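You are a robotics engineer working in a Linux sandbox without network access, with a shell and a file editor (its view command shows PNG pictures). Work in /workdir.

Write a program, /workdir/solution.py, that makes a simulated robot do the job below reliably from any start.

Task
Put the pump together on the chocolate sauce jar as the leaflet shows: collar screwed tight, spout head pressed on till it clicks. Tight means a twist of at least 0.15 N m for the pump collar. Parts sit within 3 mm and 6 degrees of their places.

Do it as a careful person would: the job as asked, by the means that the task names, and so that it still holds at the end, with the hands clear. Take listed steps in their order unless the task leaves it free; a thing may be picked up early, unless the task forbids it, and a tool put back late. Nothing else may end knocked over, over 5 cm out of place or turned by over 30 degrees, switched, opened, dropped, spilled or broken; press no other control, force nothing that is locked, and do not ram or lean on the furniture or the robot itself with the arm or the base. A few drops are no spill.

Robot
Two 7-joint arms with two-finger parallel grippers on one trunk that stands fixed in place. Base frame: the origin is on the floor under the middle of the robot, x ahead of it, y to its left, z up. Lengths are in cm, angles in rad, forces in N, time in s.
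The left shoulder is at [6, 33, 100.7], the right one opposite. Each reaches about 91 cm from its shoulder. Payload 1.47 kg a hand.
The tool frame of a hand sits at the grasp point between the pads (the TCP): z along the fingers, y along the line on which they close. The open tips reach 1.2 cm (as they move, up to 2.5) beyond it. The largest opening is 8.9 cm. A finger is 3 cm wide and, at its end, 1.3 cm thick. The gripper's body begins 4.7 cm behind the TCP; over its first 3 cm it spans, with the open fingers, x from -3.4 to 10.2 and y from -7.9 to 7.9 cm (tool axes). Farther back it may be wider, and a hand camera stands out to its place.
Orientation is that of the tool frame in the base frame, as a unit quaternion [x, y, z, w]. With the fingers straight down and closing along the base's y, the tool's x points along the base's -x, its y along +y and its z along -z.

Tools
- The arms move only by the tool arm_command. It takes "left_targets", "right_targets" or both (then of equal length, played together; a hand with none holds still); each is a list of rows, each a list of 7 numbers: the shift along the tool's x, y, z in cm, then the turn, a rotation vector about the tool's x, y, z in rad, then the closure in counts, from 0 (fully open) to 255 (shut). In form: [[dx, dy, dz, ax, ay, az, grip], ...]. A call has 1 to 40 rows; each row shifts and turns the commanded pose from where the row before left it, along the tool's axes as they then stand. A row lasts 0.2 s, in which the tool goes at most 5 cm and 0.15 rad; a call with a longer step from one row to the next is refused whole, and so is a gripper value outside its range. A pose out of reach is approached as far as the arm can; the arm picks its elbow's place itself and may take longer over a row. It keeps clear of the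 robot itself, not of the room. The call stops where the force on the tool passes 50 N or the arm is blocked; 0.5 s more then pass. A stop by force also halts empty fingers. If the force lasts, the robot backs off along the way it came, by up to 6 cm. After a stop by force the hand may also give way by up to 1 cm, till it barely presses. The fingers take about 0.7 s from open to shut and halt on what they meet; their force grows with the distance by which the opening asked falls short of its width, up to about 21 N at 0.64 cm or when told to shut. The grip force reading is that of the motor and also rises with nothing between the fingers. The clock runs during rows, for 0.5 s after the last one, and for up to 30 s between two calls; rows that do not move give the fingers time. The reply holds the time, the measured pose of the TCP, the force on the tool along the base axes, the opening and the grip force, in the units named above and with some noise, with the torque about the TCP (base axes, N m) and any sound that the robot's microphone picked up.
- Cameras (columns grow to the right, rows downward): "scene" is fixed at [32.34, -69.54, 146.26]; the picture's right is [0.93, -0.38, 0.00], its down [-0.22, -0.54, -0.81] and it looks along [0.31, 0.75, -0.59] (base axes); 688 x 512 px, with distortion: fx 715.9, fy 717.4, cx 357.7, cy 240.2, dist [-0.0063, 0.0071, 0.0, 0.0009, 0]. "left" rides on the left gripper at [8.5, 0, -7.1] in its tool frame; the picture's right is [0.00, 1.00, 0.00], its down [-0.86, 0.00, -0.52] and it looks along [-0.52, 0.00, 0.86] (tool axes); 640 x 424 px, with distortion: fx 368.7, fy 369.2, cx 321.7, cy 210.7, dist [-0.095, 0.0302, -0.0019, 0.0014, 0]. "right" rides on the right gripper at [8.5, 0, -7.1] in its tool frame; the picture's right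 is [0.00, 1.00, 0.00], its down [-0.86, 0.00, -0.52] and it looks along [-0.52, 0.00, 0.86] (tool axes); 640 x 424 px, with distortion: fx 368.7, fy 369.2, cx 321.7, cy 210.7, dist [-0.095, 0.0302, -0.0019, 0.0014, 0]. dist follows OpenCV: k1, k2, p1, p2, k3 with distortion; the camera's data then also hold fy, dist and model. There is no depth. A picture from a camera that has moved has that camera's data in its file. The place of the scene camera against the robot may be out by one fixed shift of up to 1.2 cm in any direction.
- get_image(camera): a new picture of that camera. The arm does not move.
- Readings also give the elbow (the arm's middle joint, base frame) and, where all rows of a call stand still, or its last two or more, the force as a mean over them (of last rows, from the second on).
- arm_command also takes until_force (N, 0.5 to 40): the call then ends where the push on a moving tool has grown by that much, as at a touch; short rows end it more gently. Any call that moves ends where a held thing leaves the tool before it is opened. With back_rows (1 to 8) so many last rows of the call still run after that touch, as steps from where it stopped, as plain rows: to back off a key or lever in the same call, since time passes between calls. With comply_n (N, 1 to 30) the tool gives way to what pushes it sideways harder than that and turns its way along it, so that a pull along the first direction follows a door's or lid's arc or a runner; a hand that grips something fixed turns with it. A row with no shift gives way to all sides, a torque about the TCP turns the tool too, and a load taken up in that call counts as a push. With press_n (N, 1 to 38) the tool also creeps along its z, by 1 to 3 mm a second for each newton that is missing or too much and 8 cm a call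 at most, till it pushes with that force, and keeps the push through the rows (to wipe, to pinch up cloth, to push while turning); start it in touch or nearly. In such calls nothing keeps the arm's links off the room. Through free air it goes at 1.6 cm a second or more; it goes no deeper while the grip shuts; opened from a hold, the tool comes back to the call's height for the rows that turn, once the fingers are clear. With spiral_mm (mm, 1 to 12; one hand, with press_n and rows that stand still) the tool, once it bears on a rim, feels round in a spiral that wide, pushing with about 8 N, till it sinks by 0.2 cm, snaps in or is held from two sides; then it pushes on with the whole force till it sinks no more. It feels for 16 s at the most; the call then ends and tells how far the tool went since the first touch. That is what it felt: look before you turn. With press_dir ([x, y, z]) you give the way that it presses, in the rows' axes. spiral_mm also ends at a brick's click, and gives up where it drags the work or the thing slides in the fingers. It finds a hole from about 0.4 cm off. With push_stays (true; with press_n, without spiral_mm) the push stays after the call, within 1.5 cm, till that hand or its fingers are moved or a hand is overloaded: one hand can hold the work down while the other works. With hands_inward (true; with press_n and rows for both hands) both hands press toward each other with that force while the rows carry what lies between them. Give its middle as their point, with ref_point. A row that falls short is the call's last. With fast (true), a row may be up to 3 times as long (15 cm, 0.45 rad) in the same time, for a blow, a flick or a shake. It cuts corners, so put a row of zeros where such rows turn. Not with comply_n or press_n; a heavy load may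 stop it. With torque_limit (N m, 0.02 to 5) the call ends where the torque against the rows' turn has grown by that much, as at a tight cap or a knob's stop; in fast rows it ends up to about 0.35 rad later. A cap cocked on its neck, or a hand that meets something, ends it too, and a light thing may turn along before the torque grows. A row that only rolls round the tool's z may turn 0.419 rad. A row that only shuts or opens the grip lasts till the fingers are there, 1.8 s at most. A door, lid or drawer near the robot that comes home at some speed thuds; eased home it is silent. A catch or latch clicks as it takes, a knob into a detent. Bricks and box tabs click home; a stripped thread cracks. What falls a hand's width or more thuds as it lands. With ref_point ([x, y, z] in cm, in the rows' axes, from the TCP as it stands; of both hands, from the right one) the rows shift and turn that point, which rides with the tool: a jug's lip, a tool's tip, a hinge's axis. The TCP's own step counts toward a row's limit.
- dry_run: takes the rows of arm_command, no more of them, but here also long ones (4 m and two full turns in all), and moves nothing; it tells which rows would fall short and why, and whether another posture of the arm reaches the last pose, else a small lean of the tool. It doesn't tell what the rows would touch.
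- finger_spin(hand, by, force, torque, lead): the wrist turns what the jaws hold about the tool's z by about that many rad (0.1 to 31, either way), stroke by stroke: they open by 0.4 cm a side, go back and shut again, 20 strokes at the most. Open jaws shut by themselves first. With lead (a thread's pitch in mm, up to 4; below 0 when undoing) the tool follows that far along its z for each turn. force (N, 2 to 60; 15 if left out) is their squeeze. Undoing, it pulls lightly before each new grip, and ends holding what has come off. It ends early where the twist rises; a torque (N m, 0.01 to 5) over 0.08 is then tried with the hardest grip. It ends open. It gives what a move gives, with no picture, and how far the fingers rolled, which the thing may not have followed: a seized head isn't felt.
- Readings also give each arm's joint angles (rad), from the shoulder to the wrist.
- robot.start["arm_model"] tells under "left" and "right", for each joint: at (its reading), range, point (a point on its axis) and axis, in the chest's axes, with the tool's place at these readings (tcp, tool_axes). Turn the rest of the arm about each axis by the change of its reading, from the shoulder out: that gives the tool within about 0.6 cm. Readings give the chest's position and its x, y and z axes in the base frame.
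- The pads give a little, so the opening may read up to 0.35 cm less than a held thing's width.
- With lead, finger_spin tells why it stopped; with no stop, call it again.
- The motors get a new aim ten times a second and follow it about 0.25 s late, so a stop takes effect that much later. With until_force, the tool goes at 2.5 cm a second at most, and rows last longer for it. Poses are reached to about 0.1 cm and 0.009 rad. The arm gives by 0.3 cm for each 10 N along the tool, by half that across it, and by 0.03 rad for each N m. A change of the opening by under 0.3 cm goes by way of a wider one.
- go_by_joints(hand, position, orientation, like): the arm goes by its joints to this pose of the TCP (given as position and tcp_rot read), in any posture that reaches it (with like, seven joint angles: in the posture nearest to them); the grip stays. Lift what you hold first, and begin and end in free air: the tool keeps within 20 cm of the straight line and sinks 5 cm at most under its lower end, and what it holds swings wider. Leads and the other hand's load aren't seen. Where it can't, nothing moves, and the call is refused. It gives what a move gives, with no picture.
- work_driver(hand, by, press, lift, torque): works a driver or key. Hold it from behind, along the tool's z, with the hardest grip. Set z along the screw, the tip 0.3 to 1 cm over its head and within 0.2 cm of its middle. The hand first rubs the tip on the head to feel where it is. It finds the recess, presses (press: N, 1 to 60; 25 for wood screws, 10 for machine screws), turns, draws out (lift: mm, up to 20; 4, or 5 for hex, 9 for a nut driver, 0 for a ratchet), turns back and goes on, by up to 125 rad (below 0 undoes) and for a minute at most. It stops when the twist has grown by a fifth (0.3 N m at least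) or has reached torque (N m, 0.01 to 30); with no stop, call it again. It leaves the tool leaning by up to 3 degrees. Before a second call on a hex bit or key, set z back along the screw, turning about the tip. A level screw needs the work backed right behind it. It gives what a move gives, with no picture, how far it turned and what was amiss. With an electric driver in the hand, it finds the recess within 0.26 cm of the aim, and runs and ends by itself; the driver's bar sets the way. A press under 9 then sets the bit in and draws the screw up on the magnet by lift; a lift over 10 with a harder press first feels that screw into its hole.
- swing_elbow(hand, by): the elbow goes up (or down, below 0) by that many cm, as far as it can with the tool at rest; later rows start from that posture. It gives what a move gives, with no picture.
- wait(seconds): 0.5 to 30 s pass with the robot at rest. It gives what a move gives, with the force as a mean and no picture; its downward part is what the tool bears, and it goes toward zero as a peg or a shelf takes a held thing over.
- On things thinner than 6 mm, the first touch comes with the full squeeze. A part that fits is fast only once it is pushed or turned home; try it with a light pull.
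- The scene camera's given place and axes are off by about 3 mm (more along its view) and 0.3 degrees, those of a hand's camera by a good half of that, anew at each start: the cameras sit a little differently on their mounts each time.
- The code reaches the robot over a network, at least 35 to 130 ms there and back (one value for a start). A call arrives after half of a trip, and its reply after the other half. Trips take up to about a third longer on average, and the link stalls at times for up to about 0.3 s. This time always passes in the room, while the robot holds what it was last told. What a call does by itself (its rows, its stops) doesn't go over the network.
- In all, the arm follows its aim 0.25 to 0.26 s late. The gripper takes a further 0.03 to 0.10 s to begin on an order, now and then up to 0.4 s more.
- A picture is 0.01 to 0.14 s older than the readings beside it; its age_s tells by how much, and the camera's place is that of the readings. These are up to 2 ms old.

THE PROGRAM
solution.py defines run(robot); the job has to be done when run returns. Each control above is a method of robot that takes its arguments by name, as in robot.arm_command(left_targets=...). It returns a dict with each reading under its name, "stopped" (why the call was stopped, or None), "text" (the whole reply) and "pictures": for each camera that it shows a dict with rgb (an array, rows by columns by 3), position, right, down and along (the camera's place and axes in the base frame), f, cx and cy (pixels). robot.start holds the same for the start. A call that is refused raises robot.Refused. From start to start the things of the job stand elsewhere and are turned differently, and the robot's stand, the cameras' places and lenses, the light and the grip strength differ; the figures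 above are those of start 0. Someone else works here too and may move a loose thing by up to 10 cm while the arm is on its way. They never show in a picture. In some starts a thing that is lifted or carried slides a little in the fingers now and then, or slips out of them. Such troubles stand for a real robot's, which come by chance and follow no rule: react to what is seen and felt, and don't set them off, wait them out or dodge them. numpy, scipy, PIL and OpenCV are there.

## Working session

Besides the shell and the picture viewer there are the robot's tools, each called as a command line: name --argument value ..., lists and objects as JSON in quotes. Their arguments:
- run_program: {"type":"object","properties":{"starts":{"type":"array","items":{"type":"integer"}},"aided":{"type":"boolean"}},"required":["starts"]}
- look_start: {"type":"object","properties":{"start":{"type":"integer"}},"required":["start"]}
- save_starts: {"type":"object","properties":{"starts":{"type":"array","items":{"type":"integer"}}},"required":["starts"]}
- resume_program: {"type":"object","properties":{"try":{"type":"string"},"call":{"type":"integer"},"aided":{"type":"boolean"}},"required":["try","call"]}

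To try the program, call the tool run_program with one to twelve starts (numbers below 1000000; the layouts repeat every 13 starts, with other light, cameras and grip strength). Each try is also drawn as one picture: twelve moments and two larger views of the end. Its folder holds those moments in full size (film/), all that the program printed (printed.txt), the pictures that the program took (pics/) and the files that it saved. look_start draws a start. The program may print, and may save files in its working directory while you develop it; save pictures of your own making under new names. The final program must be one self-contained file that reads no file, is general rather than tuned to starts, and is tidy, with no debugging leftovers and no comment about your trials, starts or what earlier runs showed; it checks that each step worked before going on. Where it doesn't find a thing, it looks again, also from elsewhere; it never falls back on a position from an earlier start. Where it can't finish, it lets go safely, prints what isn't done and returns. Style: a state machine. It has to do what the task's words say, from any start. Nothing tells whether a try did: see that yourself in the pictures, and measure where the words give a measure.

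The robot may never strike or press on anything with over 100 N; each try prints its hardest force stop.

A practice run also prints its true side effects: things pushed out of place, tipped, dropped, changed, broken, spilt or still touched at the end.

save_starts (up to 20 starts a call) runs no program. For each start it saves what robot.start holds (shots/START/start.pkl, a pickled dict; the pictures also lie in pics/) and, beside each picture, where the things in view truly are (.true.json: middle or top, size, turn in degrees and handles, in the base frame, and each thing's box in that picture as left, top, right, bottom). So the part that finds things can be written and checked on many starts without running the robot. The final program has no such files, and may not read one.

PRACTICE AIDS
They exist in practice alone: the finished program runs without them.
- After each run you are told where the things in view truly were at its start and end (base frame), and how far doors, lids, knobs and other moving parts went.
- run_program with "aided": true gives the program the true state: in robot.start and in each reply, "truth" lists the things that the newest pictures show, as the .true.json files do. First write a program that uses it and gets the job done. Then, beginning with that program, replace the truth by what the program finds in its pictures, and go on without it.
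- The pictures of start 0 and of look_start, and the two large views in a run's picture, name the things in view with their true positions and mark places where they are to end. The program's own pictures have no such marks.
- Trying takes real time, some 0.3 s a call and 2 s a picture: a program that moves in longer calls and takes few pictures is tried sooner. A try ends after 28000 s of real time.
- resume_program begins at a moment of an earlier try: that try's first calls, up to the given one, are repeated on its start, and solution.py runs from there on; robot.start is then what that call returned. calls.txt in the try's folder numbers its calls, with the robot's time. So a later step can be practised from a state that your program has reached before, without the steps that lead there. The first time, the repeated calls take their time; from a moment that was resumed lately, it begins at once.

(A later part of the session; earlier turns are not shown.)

```bash
cd /workdir; ls; echo; cat runs/022_start1/trace.txt | tail -30; echo; cat runs/022_start10/trace.txt | tail -30; wc -l src/* *.py
```

```text
build.sh
cam.py
crop.py
dev.py
kin.py
kin2.py
lib0.py
lib1.py
lib2.py
mock.py
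mont.py
p2.py
pics
proto.py
runs
shots
solution.py
src
start0
t2.py
t3.py
t4.py
t_ik.py
tab.py
truth_eyes.py
v

STATE START barrel
Traceback (most recent call last):
  File "solution.py", line 919, in run
    try: real_run(spy)
         ~~~~~~~~^^^^^
  File "solution.py", line 879, in run
    Job(robot).run()
    ~~~~~~~~~~~~~~^^
  File "solution.py", line 604, in run
    state = getattr(self, state.name.lower())()
  File "solution.py", line 645, in start
    views.append(self.eyes.view(arm, 'survey'))
                 ~~~~~~~~~~~~~~^^^^^^^^^^^^^^^
  File "solution.py", line 534, in view
    def view(s,arm,tag): s.r.tag=tag; s.r.get_image(camera=arm.hand)
                                      ~~~~~~~~~~~~~^^^^^^^^^^^^^^^^^
  File "solution.py", line 900, in call
    T=Pose(o[h+'_position'],Rotation.from_quat(o[h+'_tcp_rot']).as_matrix()).inverse()
           ~^^^^^^^^^^^^^^^
KeyError: 'left_position'

CRASH

  #2 t=2.8 go_by l 0  [ 45.87  56.39 102.91] az 141.2 tilt 17.1 F [0.4, -0.9, -0.7] M [0.01, -0.02, -0.01] w 8.87 0.2 q [-0.53  0.04  0.14  1.81 -0.27  1.43  2.13]
  #3 t=3.9 go_by l 0  [ 46.42  51.11 103.35] az 121.8 tilt 26.9 F [0.4, -0.4, -0.1] M [-0.02, 0.03, -0.01] w 8.87 0.1 q [-0.43  0.02  0.23  1.85 -0.42  1.5   2.  ] !! other posture
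  #4 t=5.5 go_by l 0  [ 47.02  45.76 103.77] az 103.8 tilt 37.0 F [0.3, -0.2, 0.1] M [0.0, 0.0, -0.02] w 8.87 0.1 q [-0.31  0.01  0.33  1.9  -0.57  1.56  1.87] !! other posture
  #5 t=7.4 go_by l 0  [ 47.67  40.46 104.23] az 86.9 tilt 44.9 F [0.2, 0.4, 0.0] M [-0.02, 0.02, -0.02] w 8.87 0.1 q [-1.11  0.07  1.35  1.92 -0.73  1.66  1.76]
  #6 t=8.6 go_by l 0  [ 48.24  35.08 104.71] az 67.2 tilt 43.6 F [-0.2, 0.5, -0.6] M [-0.02, -0.01, -0.02] w 8.87 0.0 q [-1.32  0.24  1.77  1.95 -0.85  1.72  1.63]
  #7 t=9.8 go_by l 0  [ 48.83  29.69 105.14] az 41.0 tilt 30.1 F [0.1, 0.6, 0.3] M [-0.02, 0.03, 0.0] w 8.87 0.0 q [-1.45  0.59  2.1   2.07 -0.99  1.64  1.5 ]
  #8 t=11.0 go_by l 0  [ 49.42  24.26 105.52] az 18.4 tilt 28.2 F [0.3, 0.1, -1.0] M [0.04, 0.0, 0.02] w 8.87 0.1 q [-1.44  0.92  2.21  2.25 -1.18  1.48  1.37]
  #9 t=12.1 go_by l 0  [ 49.95  19.01 106.01] az 0.1 tilt 38.0 F [-0.7, 0.2, -0.2] M [0.03, -0.01, -0.01] w 8.87 0.2 q [-1.38  1.05  2.22  2.37 -1.39  1.34  1.25]
  #10 t=12.9 arm_c l 1  [ 49.97  19.03 106.  ] az 0.1 tilt 38.0 F [-0.1, -0.7, -0.5] M [-0.01, 0.0, -0.01] w 8.87 0.1
Traceback (most recent call last):
  File "solution.py", line 919, in run
    try: real_run(spy)
         ~~~~~~~~^^^^^
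  File "solution.py", line 879, in run
    Job(robot).run()
    ~~~~~~~~~~~~~~^^
  File "solution.py", line 604, in run
    state = getattr(self, state.name.lower())()
  File "solution.py", line 645, in start
    views.append(self.eyes.view(arm, 'survey'))
                 ~~~~~~~~~~~~~~^^^^^^^^^^^^^^^
  File "solution.py", line 534, in view
    def view(s,arm,tag): s.r.tag=tag; s.r.get_image(camera=arm.hand)
                                      ~~~~~~~~~~~~~^^^^^^^^^^^^^^^^^
  File "solution.py", line 900, in call
    T=Pose(o[h+'_position'],Rotation.from_quat(o[h+'_tcp_rot']).as_matrix()).inverse()
           ~^^^^^^^^^^^^^^^
KeyError: 'left_position'

CRASH
    98 src/a_geometry.py
   334 src/b_plan.py
    90 src/c_parts.py
   336 src/e_job.py
    18 cam.py
     9 crop.py
    43 dev.py
    45 kin.py
    38 kin2.py
    39 lib0.py
    15 lib1.py
    49 lib2.py
    45 mock.py
    19 mont.py
    12 p2.py
    49 proto.py
   922 solution.py
    23 t2.py
    10 t3.py
    13 t4.py
    16 t_ik.py
     8 tab.py
    21 truth_eyes.py
  2252 total
```

```bash
cd /workdir; cat src/a_geometry.py src/b_plan.py
```

```text
import enum
import itertools
from dataclasses import dataclass, field

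import cv2
import numpy as np
from scipy.optimize import least_squares, minimize
from scipy.spatial.transform import Rotation

# ---------------------------------------------------------------------------
# Geometry. Lengths are in cm, in the robot's base frame unless stated.
# ---------------------------------------------------------------------------

UP = np.array([0.0, 0.0, 1.0])
HANDS = ("left", "right")


def unit(v):
    return v / np.linalg.norm(v, axis=-1, keepdims=True)


def rotation(vector):
    return Rotation.from_rotvec(vector).as_matrix()


def rotation_vector(matrix):
    return Rotation.from_matrix(matrix).as_rotvec()


def yaw(degrees):
    return rotation(UP * np.radians(degrees))


def heading(v):
    return np.degrees(np.arctan2(v[1], v[0]))


def wrap(degrees):
    return (degrees + 180.0) % 360.0 - 180.0


def lean(a, b=UP):
    """The angle between two directions, in degrees."""
    return np.degrees(np.arccos(np.clip(unit(a) @ unit(b), -1.0, 1.0)))


def tool_axes(azimuth, tilt):
    """Fingers leaning out from straight down by tilt towards azimuth, closing level.

    The hand camera is on top for a positive tilt and underneath for a negative one.
    """
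    return yaw(azimuth) @ rotation([0.0, -np.radians(tilt), 0.0]) @ np.diag([1.0, -1.0, -1.0])


class Pose:
    """A place p and axes R (as columns)."""

    def __init__(self, p, R=None):
        self.p = np.array(p, float)
        self.R = np.eye(3) if R is None else np.array(R, float)

    def __matmul__(self, other):
        return Pose(self.p + self.R @ other.p, self.R @ other.R)

    @property
    def axis(self):
        return self.R[:, 2]

    def inverse(self):
        return Pose(-self.R.T @ self.p, self.R.T)

    def apply(self, points):
        return np.asarray(points) @ self.R.T + self.p

    def shifted(self, shift):
        return Pose(self.p + shift, self.R)

    def raised(self, height):
        return self.shifted(UP * height)

    def turned(self, R, about):
        return Pose(about + R @ (self.p - about), R @ self.R)

    def steps_to(self, goal, step, turn):
        """Even steps to goal, of at most step cm and turn rad each."""
        w = rotation_vector(self.R.T @ goal.R)
        n = int(np.ceil(max(np.linalg.norm(goal.p - self.p) / step, np.linalg.norm(w) / turn, 1e-6)))
        return [Pose(self.p + (goal.p - self.p) * k / n, self.R @ rotation(w * k / n))
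                for k in range(1, n + 1)]


def along_path(start, poses, step=3.0, turn=0.14):
    steps = [start]
    for pose in poses:
        steps += steps[-1].steps_to(pose, step, turn)
    return steps[1:]


# ---------------------------------------------------------------------------
# Kinematics and clearance
# ---------------------------------------------------------------------------

FULL_OPENING = 8.89
EASY_POSTURE = np.array([-0.6, 1.05, 1.35, 1.8, -1.6, 0.75, 0.9])
POSTURE_SPREAD = np.array([0.5, 0.3, 0.5, 0.4, 1.6, 0.8, 1.8])
LONGEST_SWING = np.array([0.3, 0.3, 0.3, 0.3, 0.4, 0.3, 0.6])


def tip_reach(opening):
    """How far the finger tips reach beyond the TCP."""
    return float(np.interp(opening, [0.0, 2.2, 4.4, 6.7, 8.9], [2.5, 2.5, 2.35, 1.9, 1.2]))


def hand_spheres(opening):
    """The gripper as spheres (x, y, z, radius) in the tool frame."""
    tip, half = tip_reach(opening), opening / 2
    spheres = [(9.3, 0, -8, 2.4), (6, 0, -11, 1.2), (0, 0, -16, 4.6), (0, 0, -20, 4.2), (0, 0, -24, 4.6)]
    spheres += [(x, 0, -6.1, 1.6) for x in (-0.6, 2.0)]
    for s in (-1, 1):
        spheres += [(x, s * (half + 0.65), tip - z, 0.65)
                    for x in (-0.85, 0.0, 0.85) for z in (0.7, 1.8, 2.9, 4.0)]
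        spheres += [(x, s * (half + 0.3), tip - 0.3, 0.3) for x in (-1.25, 1.25)]
        spheres += [(x, s * (half + 1.5), tip - 5.3, 1.3) for x in (-0.4, 0.4)]
        spheres += [(0, s * 7.2, -5.3, 1.0), (0, s * 7.3, -6.8, 1.1), (0, s * 5.8, -7.8, 1.1)]
        spheres += [(x, s * y, -6.1, 1.6) for x in (-0.6, 2.0) for y in (1.8, 3.6)]
        spheres += [(0.3, s * 1.8, z, 3.5) for z in (-9.5, -12.5)]
        spheres += [(-4.5, s * 0.8, z, 1.6) for z in (-8.8, -10.6)]
    return np.array(spheres, float)


def stacked(poses):
    return np.array([pose.p for pose in poses]), np.array([pose.R for pose in poses])


def placed(spheres, p, R):
    """Spheres of a moving frame, for many poses (p, R) of that frame."""
    centres = np.einsum("nij,mj->nmi", R, spheres[:, :3]) + p[:, None]
    return np.concatenate([centres, np.broadcast_to(spheres[:, 3:], (*centres.shape[:2], 1))], 2)


class Obstacles:
    """The board as a floor, the far side of the table as a wall, and cylinders."""

    def __init__(self, floor, wall, cylinders):
        self.floor, self.wall = floor, wall
        self.cylinders = cylinders

    def gap_to_things(self, spheres):
        centres, gap = spheres[..., :3], self.wall - spheres[..., 0]
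        for foot, top, radius in self.cylinders:
            length = np.linalg.norm(top - foot)
            offset = centres - (foot + top) / 2
            height = offset @ ((top - foot) / length)
            out = np.sqrt(np.maximum((offset ** 2).sum(-1) - height ** 2, 0.0)) - radius
            over = np.abs(height) - length / 2
            gap = np.minimum(gap, np.hypot(np.maximum(out, 0), np.maximum(over, 0))
                             + np.minimum(np.maximum(out, over), 0))
        return (gap - spheres[..., 3]).min(-1)

    def gap_to_floor(self, spheres):
        return (spheres[..., 2] - spheres[..., 3]).min(-1) - self.floor

    def gap(self, spheres):
        return np.minimum(self.gap_to_things(spheres), self.gap_to_floor(spheres))


class Kinematics:
    """One arm's model. Joint angles q come in batches, one posture to a row."""

    def __init__(self, start, hand):
        model, chest = start["arm_model"][hand], np.array(start["chest position"])
        self.side = 1 if hand == "left" else -1
        self.at = np.array(model["at"])
        self.low, self.high = np.array(model["range"]).T
        self.points = np.array(model["point"]) + chest
        self.axes = unit(np.array(model["axis"]))
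        self.cross = np.array([np.cross(np.eye(3), axis) for axis in self.axes])
        self.tool = Pose(np.array(model["tcp"]) + chest, np.array(model["tool_axes"]).T)
        self.shoulder = self.points[0]
        spread = np.random.default_rng(0).normal(size=(48, 7)) * POSTURE_SPREAD
        spread[:6] = 0
        spread[:6, 6] = np.tile([0.0, -2.0, -3.4], 2)
        spread[3:6, 4:6] = 1.6, -1.6
        self.seeds = np.clip(EASY_POSTURE + spread, self.low, self.high)

    def forward(self, q):
        """The TCP's place and axes, and a point on each joint's axis with that axis."""
        R, shift = np.tile(np.eye(3), (len(q), 1, 1)), np.zeros((len(q), 3))
        points, axes = np.empty((2, len(q), 7, 3))
        angle = (q - self.at)[..., None, None]
        for i, K in enumerate(self.cross):
            points[:, i], axes[:, i] = R @ self.points[i] + shift, R @ self.axes[i]
            R = R @ (np.eye(3) + np.sin(angle[:, i]) * K + (1 - np.cos(angle[:, i])) * (K @ K))
            shift = points[:, i] - R @ self.points[i]
        return R @ self.tool.p + shift, R @ self.tool.R, points, axes

    @staticmethod
    def jacobian(p, points, axes):
        return np.concatenate([np.cross(axes, p[:, None] - points) / 30, axes], 2).transpose(0, 2, 1)

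    def solve(self, pose, q, rounds):
        """Least-motion steps from q to the pose, as the arm makes them; also who got there."""
        for _ in range(rounds + 1):
            p, R, points, axes = self.forward(q)
            error = np.c_[(pose.p - p) / 30, rotation_vector(pose.R @ R.transpose(0, 2, 1))]
            J = self.jacobian(p, points, axes)
            JT = J.transpose(0, 2, 1)
            step = (JT @ np.linalg.solve(J @ JT + 5e-4 * np.eye(6), error[..., None]))[..., 0]
            step *= np.minimum(1, 0.4 / (np.abs(step).max(1, keepdims=True) + 1e-9))
            q = np.clip(q + step, self.low, self.high)
        return q, np.abs(error).max(1) < 3e-3

    def solve_place(self, places, q):
        """The postures nearest to q that put the TCP at these places, however it is turned."""
        for _ in range(12):
            p, _, points, axes = self.forward(q)
            J = self.jacobian(p, points, axes)[:, :3]
            JT = J.transpose(0, 2, 1)
            step = (JT @ np.linalg.solve(J @ JT + 0.02 * np.eye(3), (places - p)[..., None] / 30))[..., 0]
            q = np.clip(q + step, self.low + 0.05, self.high - 0.05)
        return q

    def strain(self, q):
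        """0 for an easy posture, more near a joint's end or a singular one, infinite at them."""
        p, _, points, axes = self.forward(q)
        agility = np.linalg.svd(self.jacobian(p, points, axes), compute_uv=False)[:, -1]
        margin = np.minimum(q - self.low, self.high - q).min(1)
        margin = np.minimum(margin, np.minimum(2.95 - q[:, 3], 2.4 - q[:, 5]))
        elbow = points[:, 3] - self.shoulder
        reach = unit(points[:, 5] - self.shoulder)
        outward = unit(np.cross(UP, reach))
        swivel = np.arctan2(self.side * (elbow * outward).sum(1), (elbow * np.cross(reach, outward)).sum(1))
        strain = (np.maximum(0, 1 - agility / 0.22) * 2 + np.maximum(0, 1 - margin / 0.6) * 1.5
                  + np.maximum(0, np.abs(swivel - 0.8) - 0.4))
        return np.where((agility < 0.045) | (margin < 0.1), np.inf, strain)

    def follow(self, q, poses):
        """The postures along the poses, and the worst strain up to each."""
        postures, strains, worst = [], [], np.zeros(len(q))
        for pose in poses:
            q, there = self.solve(pose, q, 3)
            worst = np.maximum(worst, np.where(there, self.strain(q), np.inf))
            postures.append(q)
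            strains.append(worst)
        return np.array(postures), np.array(strains)

    def link_spheres(self, q):
        points = self.forward(q)[2]
        shoulder, elbow, wrist, flange = points[:, 0], points[:, 3], points[:, 5], points[:, 6]
        centres = [shoulder, (shoulder + elbow) / 2, elbow, (2 * elbow + wrist) / 3,
                   (elbow + 2 * wrist) / 3, wrist, flange]
        radii = np.broadcast_to([[8.0], [9.0], [9.5], [9.0], [8.0], [7.5], [4.5]], (len(q), 7, 1))
        return np.concatenate([np.stack(centres, 1), radii], 2)


class Arm:
    """One arm: its readings, its moves, and routes that keep it clear of the table's things."""

    def __init__(self, robot, hand, readings):
        self.robot, self.hand, self.readings = robot, hand, readings
        self.model = Kinematics(robot.start, hand)
        self.aim = self.pose
        self.closure = 0
        self.load = np.zeros((0, 4))
        self.mount_error = np.zeros(6)
        self.other = None

    def reading(self, name):
        return np.array(self.readings[f"{self.hand}_{name}"], float)

    @property
    def pose(self):
        return Pose(self.reading("position"), Rotation.from_quat(self.reading("tcp_rot")).as_matrix())

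    @property
    def q(self):
        return self.reading("joint angles")

    @property
    def opening(self):
        return float(self.reading("width"))

    def note(self, reply):
        self.readings.update(reply)
        return reply

    def move(self, *poses, step=3.0, turn=0.14, still=0, **options):
        """Straight moves through the poses, then still rows. Returns the last reply."""
        steps = along_path(self.aim, poses, step, turn)
        steps += [(steps or [self.aim])[-1]] * still
        for first in range(0, len(steps), 40):
            rows = []
            for pose in steps[first:first + 40]:
                change = self.aim.inverse() @ pose
                rows.append([*change.p.tolist(), *rotation_vector(change.R).tolist(), self.closure])
                self.aim = pose
            reply = self.note(self.robot.arm_command(**{f"{self.hand}_targets": rows}, **options))
            if reply["stopped"] or "press_n" in options or "comply_n" in options:
                self.aim = self.pose
                break
        return reply

    def settle(self, pose, tolerance=0.06):
        """Take out what the arm has fallen short of a pose in free air."""
        for _ in range(3):
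            error = self.pose.inverse() @ pose
            if np.linalg.norm(error.p) < tolerance and np.linalg.norm(rotation_vector(error.R)) < 0.008:
                break
            self.aim = self.pose
            self.move(pose, still=1)

    def grip(self, opening):
        closure = int(np.clip(round(255 * (1 - opening / FULL_OPENING)), 0, 255))
        if closure != self.closure:
            self.closure = closure
            self.move(still=1)

    def spheres(self, q):
        p, R, _, _ = self.model.forward(q)
        hand = np.r_[hand_spheres(self.opening), self.load]
        return np.concatenate([placed(hand, p, R), self.model.link_spheres(q)], 1)

    def gap_to_other(self, spheres):
        other = self.other.spheres(self.other.q[None])[0]
        mine, other = spheres[:, spheres[0, :, 3] > 1.05], other[other[:, 3] > 1.05]
        distance = np.linalg.norm(mine[:, :, None, :3] - other[:, :3], axis=-1)
        return (distance - mine[:, :, None, 3] - other[:, 3]).min((1, 2))

    def strains(self, poses):
        """For each pose, the strain of the easiest posture that reaches it."""
        seeds = self.model.seeds[:10]
        many = Pose(*(np.repeat(a, len(seeds), 0) for a in stacked(poses)))
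        q, there = self.model.solve(many, np.tile(seeds, (len(poses), 1)), 22)
        return np.where(there, self.model.strain(q), np.inf).reshape(len(poses), -1).min(1)

    def posture_for(self, poses, obstacles):
        """The best posture in which to begin a run through the poses, and its strain."""
        model = self.model
        q, there = model.solve(poses[-1], np.r_[model.seeds, self.q[None]], 30)
        q = q[there & np.isfinite(model.strain(q))]
        if not len(q):
            return None, np.inf
        postures, strains = model.follow(q, [poses[-1]] + along_path(poses[-1], poses[-2::-1], 4.0))
        links = model.link_spheres(postures.reshape(-1, 7))
        gap = obstacles.gap(links).reshape(len(postures), -1).min(0)
        cost = (strains[-1] + 0.06 * np.abs(postures[-1] - self.q).sum(1)
                + 0.04 * np.abs(postures[-1] - EASY_POSTURE).sum(1) + np.where(gap < 1.0, np.inf, 0))
        best = cost.argmin()
        return (postures[-1, best], strains[-1, best]) if np.isfinite(cost[best]) else (None, np.inf)

    def column(self, pose, q, obstacles):
        """Poses with postures, up from this one in steps, drawn in where the reach ends."""
        column = [(pose, q)]
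        inward = unit((self.model.shoulder - pose.p) * [1, 1, 0])
        least = min(1.0, obstacles.gap_to_things(self.spheres(q[None]))[0] - 0.3)
        while pose.p[2] < obstacles.floor + 34:
            for pull in (0.0, 2.5, 6.0):
                higher = pose.shifted(UP * 4 + inward * pull)
                postures, strains = self.model.follow(q[None], along_path(pose, [higher], 2.0))
                if (strains[-1, 0] < 2.2 or pull > 5 and np.isfinite(strains[-1, 0])) \
                        and obstacles.gap_to_things(self.spheres(postures[:, 0])).min() > least:
                    break
            else:
                break
            pose, q = higher, postures[-1, 0]
            column.append((pose, q))
        return column

    def is_clear(self, q, obstacles):
        spheres = self.spheres(q)
        return obstacles.gap(spheres).min() > 2.0 and self.gap_to_other(spheres).min() > 2.0

    def swing_is_clear(self, q0, q1, obstacles):
        q = np.linspace(q0, q1, 3 + int(np.abs(q1 - q0).max() / 0.1))
        p = self.model.forward(q)[0]
        return (np.linalg.norm(p - np.linspace(p[0], p[-1], len(p)), axis=1).max() < 10
                and p[:, 2].min() > min(p[0, 2], p[-1, 2]) - 3.5 and self.is_clear(q, obstacles))

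    def swings_between(self, q0, q1, obstacles):
        """Postures that lead from q0 to q1 by short straight swings of the joints, or None."""
        ends = self.model.forward(np.array([q0, q1]))[0]
        count = 2 + int(np.abs((q1 - q0) / LONGEST_SWING).max())
        direct = np.linspace(q0, q1, count)
        for chain in (self.model.solve_place(np.linspace(*ends, count), direct), direct):
            if all(self.swing_is_clear(a, b, obstacles) for a, b in zip(chain, chain[1:])):
                return chain[1:]
        return None

    def swing(self, q, pose=None):
        if pose is None:
            p, R, _, _ = self.model.forward(q[None])
            pose = Pose(p[0], R[0])
        reply = self.note(self.robot.go_by_joints(
            hand=self.hand, position=pose.p.tolist(),
            orientation=Rotation.from_matrix(pose.R).as_quat().tolist(), like=q.tolist()))
        self.aim = self.pose if reply["stopped"] else pose
        return reply

    def travel(self, poses, obstacles):
        """Go up, across and down to the first pose, in a posture that suits all the poses."""
        model = self.model
        q, strain = self.posture_for(poses, obstacles)
        if q is None:
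            return False
        outs, ins = self.column(self.aim, self.q, obstacles), self.column(poses[0], q, obstacles)
        by_joints = None
        for height in np.arange(min(self.aim.p[2], poses[0].p[2]), obstacles.floor + 42, 4.0):
            rise, fall = ([c for c in column if c is column[0] or c[0].p[2] < height + 2]
                          for column in (outs, ins))
            up, down = [p for p, _ in rise[1:]], [p for p, _ in fall[::-1]]
            across = along_path(rise[-1][0], down[:1])
            postures, strains = model.follow(rise[-1][1][None], across + along_path(down[0], down[1:] + poses[1:]))
            if strains[-1, 0] < strain + 0.4 and self.is_clear(postures[:len(across), 0], obstacles):
                self.move(*up, *down, still=1)
                return True
            if by_joints is None:
                stops = self.swings_between(rise[-1][1], fall[-1][1], obstacles)
                by_joints = None if stops is None else (up, stops, down)
            else:
                break
        if by_joints is None:
            return False
        up, stops, down = by_joints
        if up:
            self.move(*up)
        for stop in stops[:-1]:
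            self.swing(stop)
        self.swing(stops[-1], down[0])
        self.move(*down[1:], still=1)
        return True
```

```bash
cd /workdir; cat src/c_parts.py src/e_job.py; cat truth_eyes.py dev.py build.sh
```

```text
# ---------------------------------------------------------------------------
# The things of the job. A thing's frame sits at the middle of its lower end, with z up
# as it is fitted; x points along the spout, or to the middle of the jar's label.
# ---------------------------------------------------------------------------


def turned_profile(*profile):
    """Cones (foot, top, foot radius, top radius) for a profile of (height, radius) pairs."""
    return [(UP * h0, UP * h1, r0, r1) for (h0, r0), (h1, r1) in zip(profile, profile[1:]) if h1 > h0]


@dataclass(frozen=True)
class Hold:
    """A way to hold a part: the fingers' tilt, and where they cross its axis and how deep."""
    tilt: float
    height: float
    depth: float
    width: float
    cost: float = 0.0

    def tool(self, azimuth):
        R = tool_axes(azimuth, self.tilt)
        return Pose(UP * self.height - R[:, 2] * self.depth, R)


@dataclass(eq=False)
class Thing:
    name: str
    colour: str
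    cones: list
    rests: list = field(default_factory=list)  # (lean of the axis, height of the origin) on the board
    holds: list = field(default_factory=list)
    seat: float = 0.0  # height of the origin over the jar's foot, once fitted
    entry: float = 0.0  # the same height where it first meets the pump

    @property
    def length(self):
        return max(top[2] for _, top, _, _ in self.cones)

    def cylinders(self, pose):
        return [(pose.apply(foot), pose.apply(top), max(r0, r1)) for foot, top, r0, r1 in self.cones]

    def spheres(self, pose):
        return np.array([[*pose.apply(foot + (top - foot) * s), max(r0, r1)]
                         for foot, top, r0, r1 in self.cones
                         for s in np.linspace(0, 1, 2 + int(np.linalg.norm(top - foot) / 2.5))])


NECK_TOP = 13.9
THREAD_PITCH = 0.3
THREAD_LENGTH = 0.9
SPOUT = [(np.array([1.0, 0, 2.0]), np.array([5.0, 0, 2.0]), 0.38, 0.38),
         (np.array([5.0, 0, 2.0]), np.array([6.1, 0, 1.1]), 0.38, 0.33)]

JAR = Thing("jar", "brown", turned_profile((0, 5.6), (10.6, 5.6), (11.4, 5.0), (11.8, 3.6), (12.3, 2.0)))
NECK = Thing("neck", "white", turned_profile((12.3, 1.78), (NECK_TOP, 1.78)))
BARREL = Thing(
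    "barrel", "white",
    turned_profile((0, 0.45), (0.5, 0.7), (3.7, 0.7), (4.9, 1.42), (11.3, 1.42), (11.3, 1.8), (12.3, 1.8)),
    rests=[(87, 1.2)],
    holds=[Hold(90, 9.4, 1.4, 2.8), Hold(75, 9.1, 1.2, 2.8, 0.1), Hold(60, 8.6, 0.9, 2.8, 0.3),
           Hold(90, 9.4, 1.9, 2.8, 0.4), Hold(105, 9.1, 1.6, 2.8, 0.6),
           Hold(90, 12.0, 1.3, 3.55, 0.5), Hold(70, 12.0, 1.2, 3.55, 0.5), Hold(50, 12.1, 0.8, 3.55, 0.6)],
    seat=2.6, entry=NECK_TOP)
SPRING = Thing(
    "spring", "metal", turned_profile((0, 0.9), (4.0, 0.9)),
    rests=[(0, 0), (90, 0.9)],
    holds=[Hold(45, 4.4, 0, 1.77), Hold(32, 4.5, 0, 1.77, 0.4), Hold(60, 4.1, 0, 1.77, 0.4),
           Hold(90, 3.6, 1.95, 1.77, 0.6), Hold(75, 3.7, 1.9, 1.77, 0.7)],
    seat=7.9, entry=14.9)
PLUNGER = Thing(
    "plunger", "red", turned_profile((0, 1.0), (1.1, 1.0), (1.1, 0.575), (8.2, 0.575), (8.5, 0.42)),
    rests=[(0, 0), (93, 1.0)],
    holds=[Hold(45, 7.6, 0, 1.13), Hold(32, 7.8, 0, 1.13, 0.4), Hold(60, 7.4, 0, 1.13, 0.3),
           Hold(90, 6.3, 2.1, 1.13, 0.6), Hold(75, 6.3, 2.05, 1.13, 0.7)],
    seat=11.9, entry=14.9)
COLLAR = Thing(
    "collar", "dark", turned_profile((0, 2.4), (2.9, 2.4)),
    rests=[(0, 0), (90, 2.4), (180, 2.9)],
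    holds=[Hold(44, 3.2, 0, 4.75), Hold(58, 3.0, 0, 4.75, 0.3), Hold(44, 4.1, 0, 4.75, 0.6),
           Hold(90, 2.0, 0.3, 4.75, 0.8), Hold(70, 2.4, 0.3, 4.75, 0.8)],
    seat=12.55, entry=20.4)
HEAD = Thing(
    "spout head", "dark", turned_profile((0, 1.1), (2.0, 1.1), (2.0, 1.9), (2.85, 1.9), (3.1, 1.7)) + SPOUT,
    rests=[(0, 0), (180, 3.1)],
    holds=[Hold(45, 3.3, 0, 3.75), Hold(32, 3.3, 0, 3.75, 0.4), Hold(60, 3.1, 0, 3.75, 0.3)],
    seat=19.15, entry=20.4)
PARTS = (BARREL, SPRING, PLUNGER, COLLAR, HEAD)


# ---------------------------------------------------------------------------
# The job
# ---------------------------------------------------------------------------


class State(enum.Enum):
    START = enum.auto()
    SURVEY = enum.auto()
    PICK = enum.auto()
    CARRY = enum.auto()
    INSERT = enum.auto()
    SCREW = enum.auto()
    PRESS = enum.auto()
    CHECK = enum.auto()
    AIM = enum.auto()
    DONE = enum.auto()


class Stuck(Exception):
    """The job cannot go on."""


@dataclass
class Grasp:
    cost: float
    arm: Arm
    hold: Hold
    azimuth: float
    opening: float

    def tool(self, part_pose):
        return part_pose @ self.hold.tool(self.azimuth)


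LOOK_HEIGHT = 7.0


class Job:
    def __init__(self, robot):
        self.robot = robot
        readings = dict(robot.start)
        self.arms = [Arm(robot, hand, readings) for hand in HANDS]
        self.arms[0].other, self.arms[1].other = self.arms[::-1]
        self.eyes = Eyes(robot)
        self.jar = None
        self.wall = None
        self.places = {}
        self.bumps = []
        self.fitted = []
        self.arm = None
        self.held = None

    @property
    def part(self):
        return PARTS[len(self.fitted)]

    def run(self):
        state = State.START
        for _ in range(60):
            print('STATE', state.name, self.part.name if len(self.fitted) < 5 else '')
            state = getattr(self, state.name.lower())()
            if state is State.DONE:
                break
        for arm in self.arms:
            self.park(arm)

    # -- the room ----------------------------------------------------------

    def obstacles(self, without=None):
        if self.jar is None:
            return Obstacles(min(arm.pose.p[2] for arm in self.arms) - 12, 90, [])
        cylinders = JAR.cylinders(self.jar) + NECK.cylinders(self.jar) + self.bumps
        for part in self.fitted:
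            cylinders += part.cylinders(self.jar.raised(part.seat))
        for part, pose in self.places.items():
            if part is not without:
                cylinders += part.cylinders(pose)
        return Obstacles(self.jar.p[2], self.wall, cylinders)

    def go(self, arm, *poses):
        return arm.travel(list(poses), self.obstacles())

    def park(self, arm):
        pose = Pose([42, arm.model.side * 42, self.jar.p[2] + 32], tool_axes(0, 30))
        if np.linalg.norm(arm.pose.p - pose.p) > 2:
            self.go(arm, pose)

    def facing(self, arm):
        return heading(self.jar.p - arm.model.shoulder)

    def viewpoint(self, azimuth, tilt, height, distance):
        """The tool pose whose camera sees the pump's axis at that height in mid picture."""
        R = tool_axes(azimuth, tilt)
        return Pose(self.jar.p + UP * height - R @ (CAMERA_PLACE + CAMERA_LOOK * distance), R)

    # -- states ------------------------------------------------------------

    def start(self):
        views = []
        for arm in self.arms:
            self.go(arm, Pose([50, arm.model.side * 19, 106], tool_axes(0, 38)))
            views.append(self.eyes.view(arm, 'survey'))
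        self.jar = self.eyes.find_jar(views)
        self.wall = self.jar.p[0] + 21
        self.places = self.eyes.find_parts(views, PARTS)
        for arm in self.arms:
            self.park(arm.other)
            for turn, tilt in ((-35, 45), (0, 75), (35, 45)):
                if self.go(arm, self.viewpoint(self.facing(arm) + turn, tilt, NECK_TOP, 21)):
                    self.eyes.view(arm, 'calib')
        return State.PICK

    def survey(self):
        views = []
        for arm in self.arms:
            self.park(arm.other)
            arm.grip(FULL_OPENING)
            self.go(arm, Pose([50, self.jar.p[1] + arm.model.side * 19, 106], tool_axes(0, 38)))
            views.append(self.eyes.view(arm, 'survey'))
        self.jar = self.eyes.find_jar(views)
        self.places = self.eyes.find_parts(views, PARTS[len(self.fitted):])
        return State.PICK

    def placements(self, arm, held, part):
        """Turns of the part on the pump with their cost, the best first."""
        own = heading(held.inverse().R[:, 1]) + 90
        turns = self.facing(arm) - own + np.arange(-60, 61, 15)
        tools = [Pose(self.jar.p + UP * part.entry, yaw(turn)) @ held.inverse() for turn in turns]
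        costs = arm.strains(tools) + np.abs(np.arange(-60, 61, 15)) / 150
        return [(costs[i], turns[i]) for i in costs.argsort() if np.isfinite(costs[i])]

    def grasps(self, part):
        """Ways to take the part where it is that also let it be fitted, the best first."""
        pose, obstacles = self.places[part], self.obstacles(part)
        options = []
        for hold in part.holds:
            azimuths = np.arange(0, 360, 10)
            if part is HEAD:
                azimuths = azimuths[np.abs(wrap(2 * azimuths)) <= 80]
            p, R = stacked([pose @ hold.tool(azimuth) for azimuth in azimuths])
            for slack in (2.2, 1.1):
                opened, shut = hand_spheres(hold.width + slack), hand_spheres(hold.width)
                floor = np.minimum(*(obstacles.gap_to_floor(placed(s, p, R)) for s in (opened, shut)))
                gap = np.min([obstacles.gap_to_things(placed(opened, p + UP * up, R))
                              for up in (0, 2, 4, 7, 10)], 0)
                cost = (hold.cost + (0.5 if slack < 2 else 0) + np.maximum(0, 1.8 - gap)
                        + 2 * np.maximum(0, 0.4 - floor))
                options += [(cost[i], hold, azimuths[i], hold.width + slack)
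                            for i in np.flatnonzero((floor > 0.12) & (gap > 0.3))]
        best = {}
        for option in sorted(options, key=lambda option: option[0]):
            best.setdefault(option[1:3], option)
        options, grasps = list(best.values()), []
        for arm in self.arms if options else ():
            tools = [pose @ hold.tool(azimuth) for _, hold, azimuth, _ in options]
            strains = arm.strains(tools)
            fitting = {}
            for (cost, hold, azimuth, opening), tool, strain in zip(options, tools, strains):
                if np.isfinite(strain):
                    if hold.tilt not in fitting:
                        ways = self.placements(arm, hold.tool(0).inverse(), part)
                        fitting[hold.tilt] = ways[0][0] if ways else np.inf
                    across = max(0, 12 - arm.model.side * pose.p[1]) / 40
                    grasps.append(Grasp(cost + strain + fitting[hold.tilt] + across, arm, hold, azimuth, opening))
        return sorted((g for g in grasps if np.isfinite(g.cost)), key=lambda g: g.cost)

    def pick(self):
        part = self.part
        pose = self.places[part]
        for grasp in self.grasps(part)[:10]:
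            arm, tool = grasp.arm, grasp.tool(pose)
            self.park(arm.other)
            arm.grip(grasp.opening)
            if self.go(arm, tool.raised(LOOK_HEIGHT), tool):
                break
        else:
            raise Stuck(f"no way to take the {part.name}")
        print('grasp', grasp.arm.hand, round(grasp.cost, 2), grasp.hold, grasp.azimuth, grasp.opening)
        seen = self.eyes.find_near(arm, part, pose)
        if seen is None:
            return State.SURVEY
        self.places[part] = seen
        if np.linalg.norm(seen.p - pose.p) > 1.2 or lean(seen.R[:, 0], pose.R[:, 0]) > 12:
            return State.PICK
        tool = grasp.tool(seen)
        arm.move(tool.raised(LOOK_HEIGHT - 1))
        if arm.move(tool, step=1.0, until_force=5)["stopped"]:
            arm.move(tool.raised(LOOK_HEIGHT))
            return State.SURVEY
        arm.settle(tool, 0.12)
        held = arm.pose.inverse() @ seen
        arm.grip(0)
        self.eyes.view(arm, 'gripped')
        if abs(arm.opening - grasp.hold.width) > 0.4:
            arm.grip(grasp.opening)
            arm.move(tool.raised(LOOK_HEIGHT))
            return State.SURVEY
        held.p[1] = 0
        self.arm, self.held = arm, held
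        del self.places[part]
        arm.load = part.spheres(held)
        arm.move(arm.aim.raised(1.5), arm.aim.raised(4.5), step=1.0)
        self.eyes.view(arm, 'lifted')
        return State.CARRY

    def lost(self):
        if self.arm.opening > 0.6:
            return False
        self.arm.load, self.held = np.zeros((0, 4)), None
        return True

    def holding(self, height, turn, place=None):
        """The tool pose that holds the part upright on the pump's axis."""
        place = self.jar.p if place is None else place
        return Pose([*place[:2], self.jar.p[2] + height], yaw(turn)) @ self.held.inverse()

    def carry(self):
        arm, part = self.arm, self.part
        if self.lost():
            return State.SURVEY
        for _, turn in self.placements(arm, self.held, part):
            over = self.holding(part.entry + 2.5, turn)
            back = unit(over.axis * [1, 1, 0])
            if self.go(arm, over.shifted(-5.5 * back + UP * 1.5), over, self.holding(part.entry - 4, turn)):
                break
        else:
            raise Stuck(f"no way to bring the {part.name} to the jar")
        self.turn = turn
        self.eyes.view(arm, 'target')
        if self.lost():
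            return State.SURVEY
        self.jar = self.eyes.find_jar([])
        over = self.holding(part.entry + 1.2, turn)
        arm.move(over.raised(1.3), over)
        side = heading(over.axis) + 90 * arm.model.side
        for off in (0, 20, 40):
            if self.go(arm.other, self.viewpoint(side - off * arm.model.side, 88, part.entry, 25)):
                arm.other.grip(FULL_OPENING)
                self.eyes.view(arm.other, 'side')
                break
        self.eyes.view(arm, 'over')
        if self.lost():
            return State.SURVEY
        self.held = self.eyes.in_hand(arm, part, self.held)
        return State.INSERT

    def insert(self):
        arm, part, turn = self.arm, self.part, self.turn
        place = self.eyes.find_tip(self.jar) if part in (COLLAR, HEAD) else self.jar.p
        over = self.holding(part.entry + 0.7, turn, place)
        arm.move(over, still=1)
        arm.settle(over)
        if part is HEAD:
            return State.PRESS
        if part is COLLAR:
            arm.move(self.holding(part.entry - 3.5, turn, place), step=0.4, until_force=4)
            arm.move(self.holding(15.5, turn), self.holding(part.seat, turn), step=0.3, until_force=4)
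            return State.SCREW
        heights = np.arange(part.entry, part.seat - 0.4, -0.1)
        gaps = self.obstacles().gap(placed(hand_spheres(arm.opening),
                                           *stacked([self.holding(h, turn) for h in heights])))
        lowest = heights[gaps > 0.35].min()
        arm.move(self.holding(lowest, turn), step=0.4, until_force=4)
        print('lowest', lowest, (arm.pose @ self.held).p[2] - self.jar.p[2])
        self.let_go(4)
        return State.CHECK

    def let_go(self, lift):
        arm = self.arm
        arm.grip(arm.opening + 2.2)
        arm.load, self.held = np.zeros((0, 4)), None
        arm.move(arm.aim.raised(lift))

    def screw(self):
        arm = self.arm
        start = heading(arm.pose.R[:, 1]) + 90
        print('engaged at', (arm.pose @ self.held).p[2] - self.jar.p[2])
        axis = (arm.pose @ self.held).p
        arm.move(arm.aim.turned(yaw(-30), axis).raised(-0.1), turn=0.08)
        turned, middle = 30, self.facing(arm)
        self.held, arm.load = None, np.zeros((0, 4))

        def at(azimuth, sunk):
            height = COLLAR.seat + THREAD_LENGTH + 3.25 - min(sunk / 360 * THREAD_PITCH, THREAD_LENGTH)
            return Pose(self.jar.p + UP * height, tool_axes(azimuth, 43))

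        for stroke in range(16):
            arm.grip(6.6)
            arm.move(at(middle + 45, turned), still=1)
            if stroke % 4 == 0:
                self.eyes.view(arm, 'stroke')
                self.jar = self.eyes.find_jar([])
            arm.settle(at(middle + 45, turned), 0.1)
            arm.grip(0)
            reply = arm.move(at(middle - 45, turned + 90), turn=0.1, torque_limit=0.13)
            turned += wrap(middle + 45 - heading(arm.pose.R[:, 1]) - 90)
            if reply["stopped"]:
                print('stop at', turned)
                if turned > 900:
                    break
        down = (arm.pose.R.T @ -UP).tolist()
        for _ in range(2):
            arm.grip(6.6)
            arm.aim = arm.pose
            arm.move(at(middle + 10, 1e4), still=1)
            arm.settle(at(middle + 10, 1e4), 0.1)
            arm.grip(0)
            arm.move(still=6, press_n=11, press_dir=down, push_stays=True)
            arm.move(arm.aim.turned(yaw(-10), arm.aim.p), turn=0.03, press_n=11, press_dir=down, torque_limit=0.26)
        arm.grip(6.6)
        arm.aim = arm.pose
        arm.move(arm.aim.shifted(-arm.aim.axis * 4), arm.aim.shifted(-arm.aim.axis * 6 + UP * 3))
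        return State.CHECK

    def press(self):
        arm = self.arm
        arm.move(arm.aim.raised(-2.2), step=0.3, until_force=4)
        reply = arm.move(still=12, press_n=18, press_dir=(arm.pose.R.T @ -UP).tolist())
        print('pressed to', (arm.pose @ self.held).p[2] - self.jar.p[2])
        self.let_go(4)
        return State.CHECK

    def check(self):
        arm = self.arm
        self.fitted.append(self.part)
        if self.go(arm, self.viewpoint(self.facing(arm), 75, 17, 22)):
            self.eyes.view(arm, 'check')
        if len(self.fitted) == 5:
            if self.go(arm, self.viewpoint(0, 40, 21, 22)):
                self.eyes.view(arm, 'spout')
            return State.DONE
        return State.PICK


def run(robot):
    Job(robot).run()
CAMERA_PLACE = np.array([8.5, 0, -7.1]); CAMERA_LOOK = np.array([-0.5165, 0, 0.8563])
TN={'barrel':'pump barrel','spring':'pump spring','plunger':'pump plunger','collar':'pump collar','spout head':'spout head'}
def frame(a):
    a=unit(a); u=unit(-UP+a*a[2]); return np.c_[u,np.cross(a,u),a]
def true_pose(t,part):
    tl=np.radians(t['tilt']); an=np.radians(t['yaw']-90)
    if t['tilt']<15: R=yaw(t['yaw']-90) if part is HEAD else np.eye(3)
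    else: R=frame(np.array([np.cos(an)*np.sin(tl),np.sin(an)*np.sin(tl),np.cos(tl)+1e-6]))
    return Pose(np.array(t['centre'])-R@[2.2 if part is HEAD else 0,0,part.length/2],R)
class Eyes:
    def __init__(s,r): s.r=r
    def view(s,arm,tag): s.r.tag=tag; s.r.get_image(camera=arm.hand)
    def find_jar(s,views):
        t=s.r.truth['chocolate sauce jar']; return Pose([*t['centre'][:2],74.8],yaw(t['yaw']-90))
    def find_parts(s,views,parts): return {p:true_pose(s.r.truth[TN[p.name]],p) for p in parts if TN[p.name] in s.r.truth}
    def find_near(s,arm,part,pose):
        s.view(arm,'near'); return true_pose(s.r.truth[TN[part.name]],part) if TN[part.name] in s.r.log[-1]['seen'] else None
    def in_hand(s,arm,part,held):
        t=s.r.truth[TN[part.name]]; P=arm.pose@held; P.p=P.p+np.array(t['centre'])-P.apply([2.2 if part is HEAD else 0,0,part.length/2]); h=arm.pose.inverse()@P; h.p[1]=0; return h
    def find_tip(s,jar):
        c=np.array(s.r.truth['pump plunger']['centre']); return jar.p+(c-jar.p)*1.7
import pickle, time, traceback
np.set_printoptions(precision=2,suppress=True,linewidth=220)
class Spy:
    """Development wrapper: logs calls and pictures."""
    def __init__(s,robot):
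        s.r=robot; s.start=robot.start; s.Refused=robot.Refused; s.log=[]; s.truth={}; s.state={}; s.n=0; s.tag=''; s.see(robot.start)
    def see(s,o):
        s.state.update({k:v for k,v in o.items() if k not in('pictures','text','arm_model','truth')})
        for t in o.get('truth') or []: s.truth[t['name']]=t
    def __getattr__(s,name):
        def call(**k):
            try: o=getattr(s.r,name)(**k)
            except s.Refused as e: print('   !! refused',name,e); raise
            if name!='dry_run': s.n+=1
            s.see(o)
            extra=[l.split('; the commanded')[0] for l in o['text'].split('\n') if not l.startswith(('left_','right_','chest','clock','left joints allow','right joints allow'))]
            if name=='get_image':
                p=dict(o['pictures'][k['camera']]); p.update(tag=s.tag,cam=k['camera'],state=dict(s.state),truth=dict(s.truth),seen=[t['name'] for t in o.get('truth') or []],call=s.n); s.log.append(p)
                inh=[]
                for h in HANDS:
                    T=Pose(o[h+'_position'],Rotation.from_quat(o[h+'_tcp_rot']).as_matrix()).inverse()
                    if o[h+'_gripper_force']>8: inh+=[(t['name'][-6:],T.apply(t['centre']),t['tilt']) for t in o.get('truth') or [] if t['name'][-3:] not in('ard','jar') and np.linalg.norm(T.apply(t['centre']))<5.5]
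                print(f'  #{s.n} pic',len(s.log)-1,k['camera'],s.tag,*(['INHAND',*inh] if inh else []))
            elif name!='dry_run':
                h=k.get('hand') or ('left' if 'left_targets' in k else 'right')
                R=Rotation.from_quat(o[h+'_tcp_rot']).as_matrix(); opt={a:b for a,b in k.items() if a not in('left_targets','right_targets','hand','position','orientation','like','press_dir','push_stays')}
                if name[0]=='g' and np.abs(np.array(o[h+'_joint angles'])-k['like']).max()>.15: extra.append('!! other posture')
                print(f'  #{s.n} t={o["clock"]}',name[:5],h[0],len(k.get(h+'_targets',[])),opt or '',np.array(o[h+'_position']),'az %.1f tilt %.1f'%(heading(R[:,1])+90,lean(R[:,2],-UP)),'F',o[h+'_wrist_force'],'M',o[h+'_moment'],'w',o[h+'_width'],o[h+'_gripper_force'],*(['q',np.array(o[h+'_joint angles'])] if name[0]=='g' else []),*extra)
            return o
        return call
    def save(s):
        for p in s.log: p['png']=cv2.imencode('.png',p.pop('rgb'))[1]
        pickle.dump({'log':s.log,'start':{k:v for k,v in s.start.items() if k!='pictures'}},open('log.pkl','wb'))
real_run=run
def run(robot):
    import io,contextlib
    spy=Spy(robot); out=io.StringIO()
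    try:
        with contextlib.redirect_stdout(out):
            try: real_run(spy)
            except Exception: print(traceback.format_exc()); print('CRASH')
    finally:
        spy.save(); open('trace.txt','w').write(out.getvalue()); print(out.getvalue().strip().split('\n')[-1][:150])
cd /workdir
if [ "$1" = truth ]; then cat src/a_geometry.py src/b_plan.py src/c_parts.py truth_eyes.py src/e_job.py dev.py > solution.py
elif [ "$1" = final ]; then cat src/a_geometry.py src/b_plan.py src/c_parts.py src/d_vision.py src/e_job.py > solution.py
else cat src/a_geometry.py src/b_plan.py src/c_parts.py src/d_vision.py src/e_job.py dev.py > solution.py; fi
```

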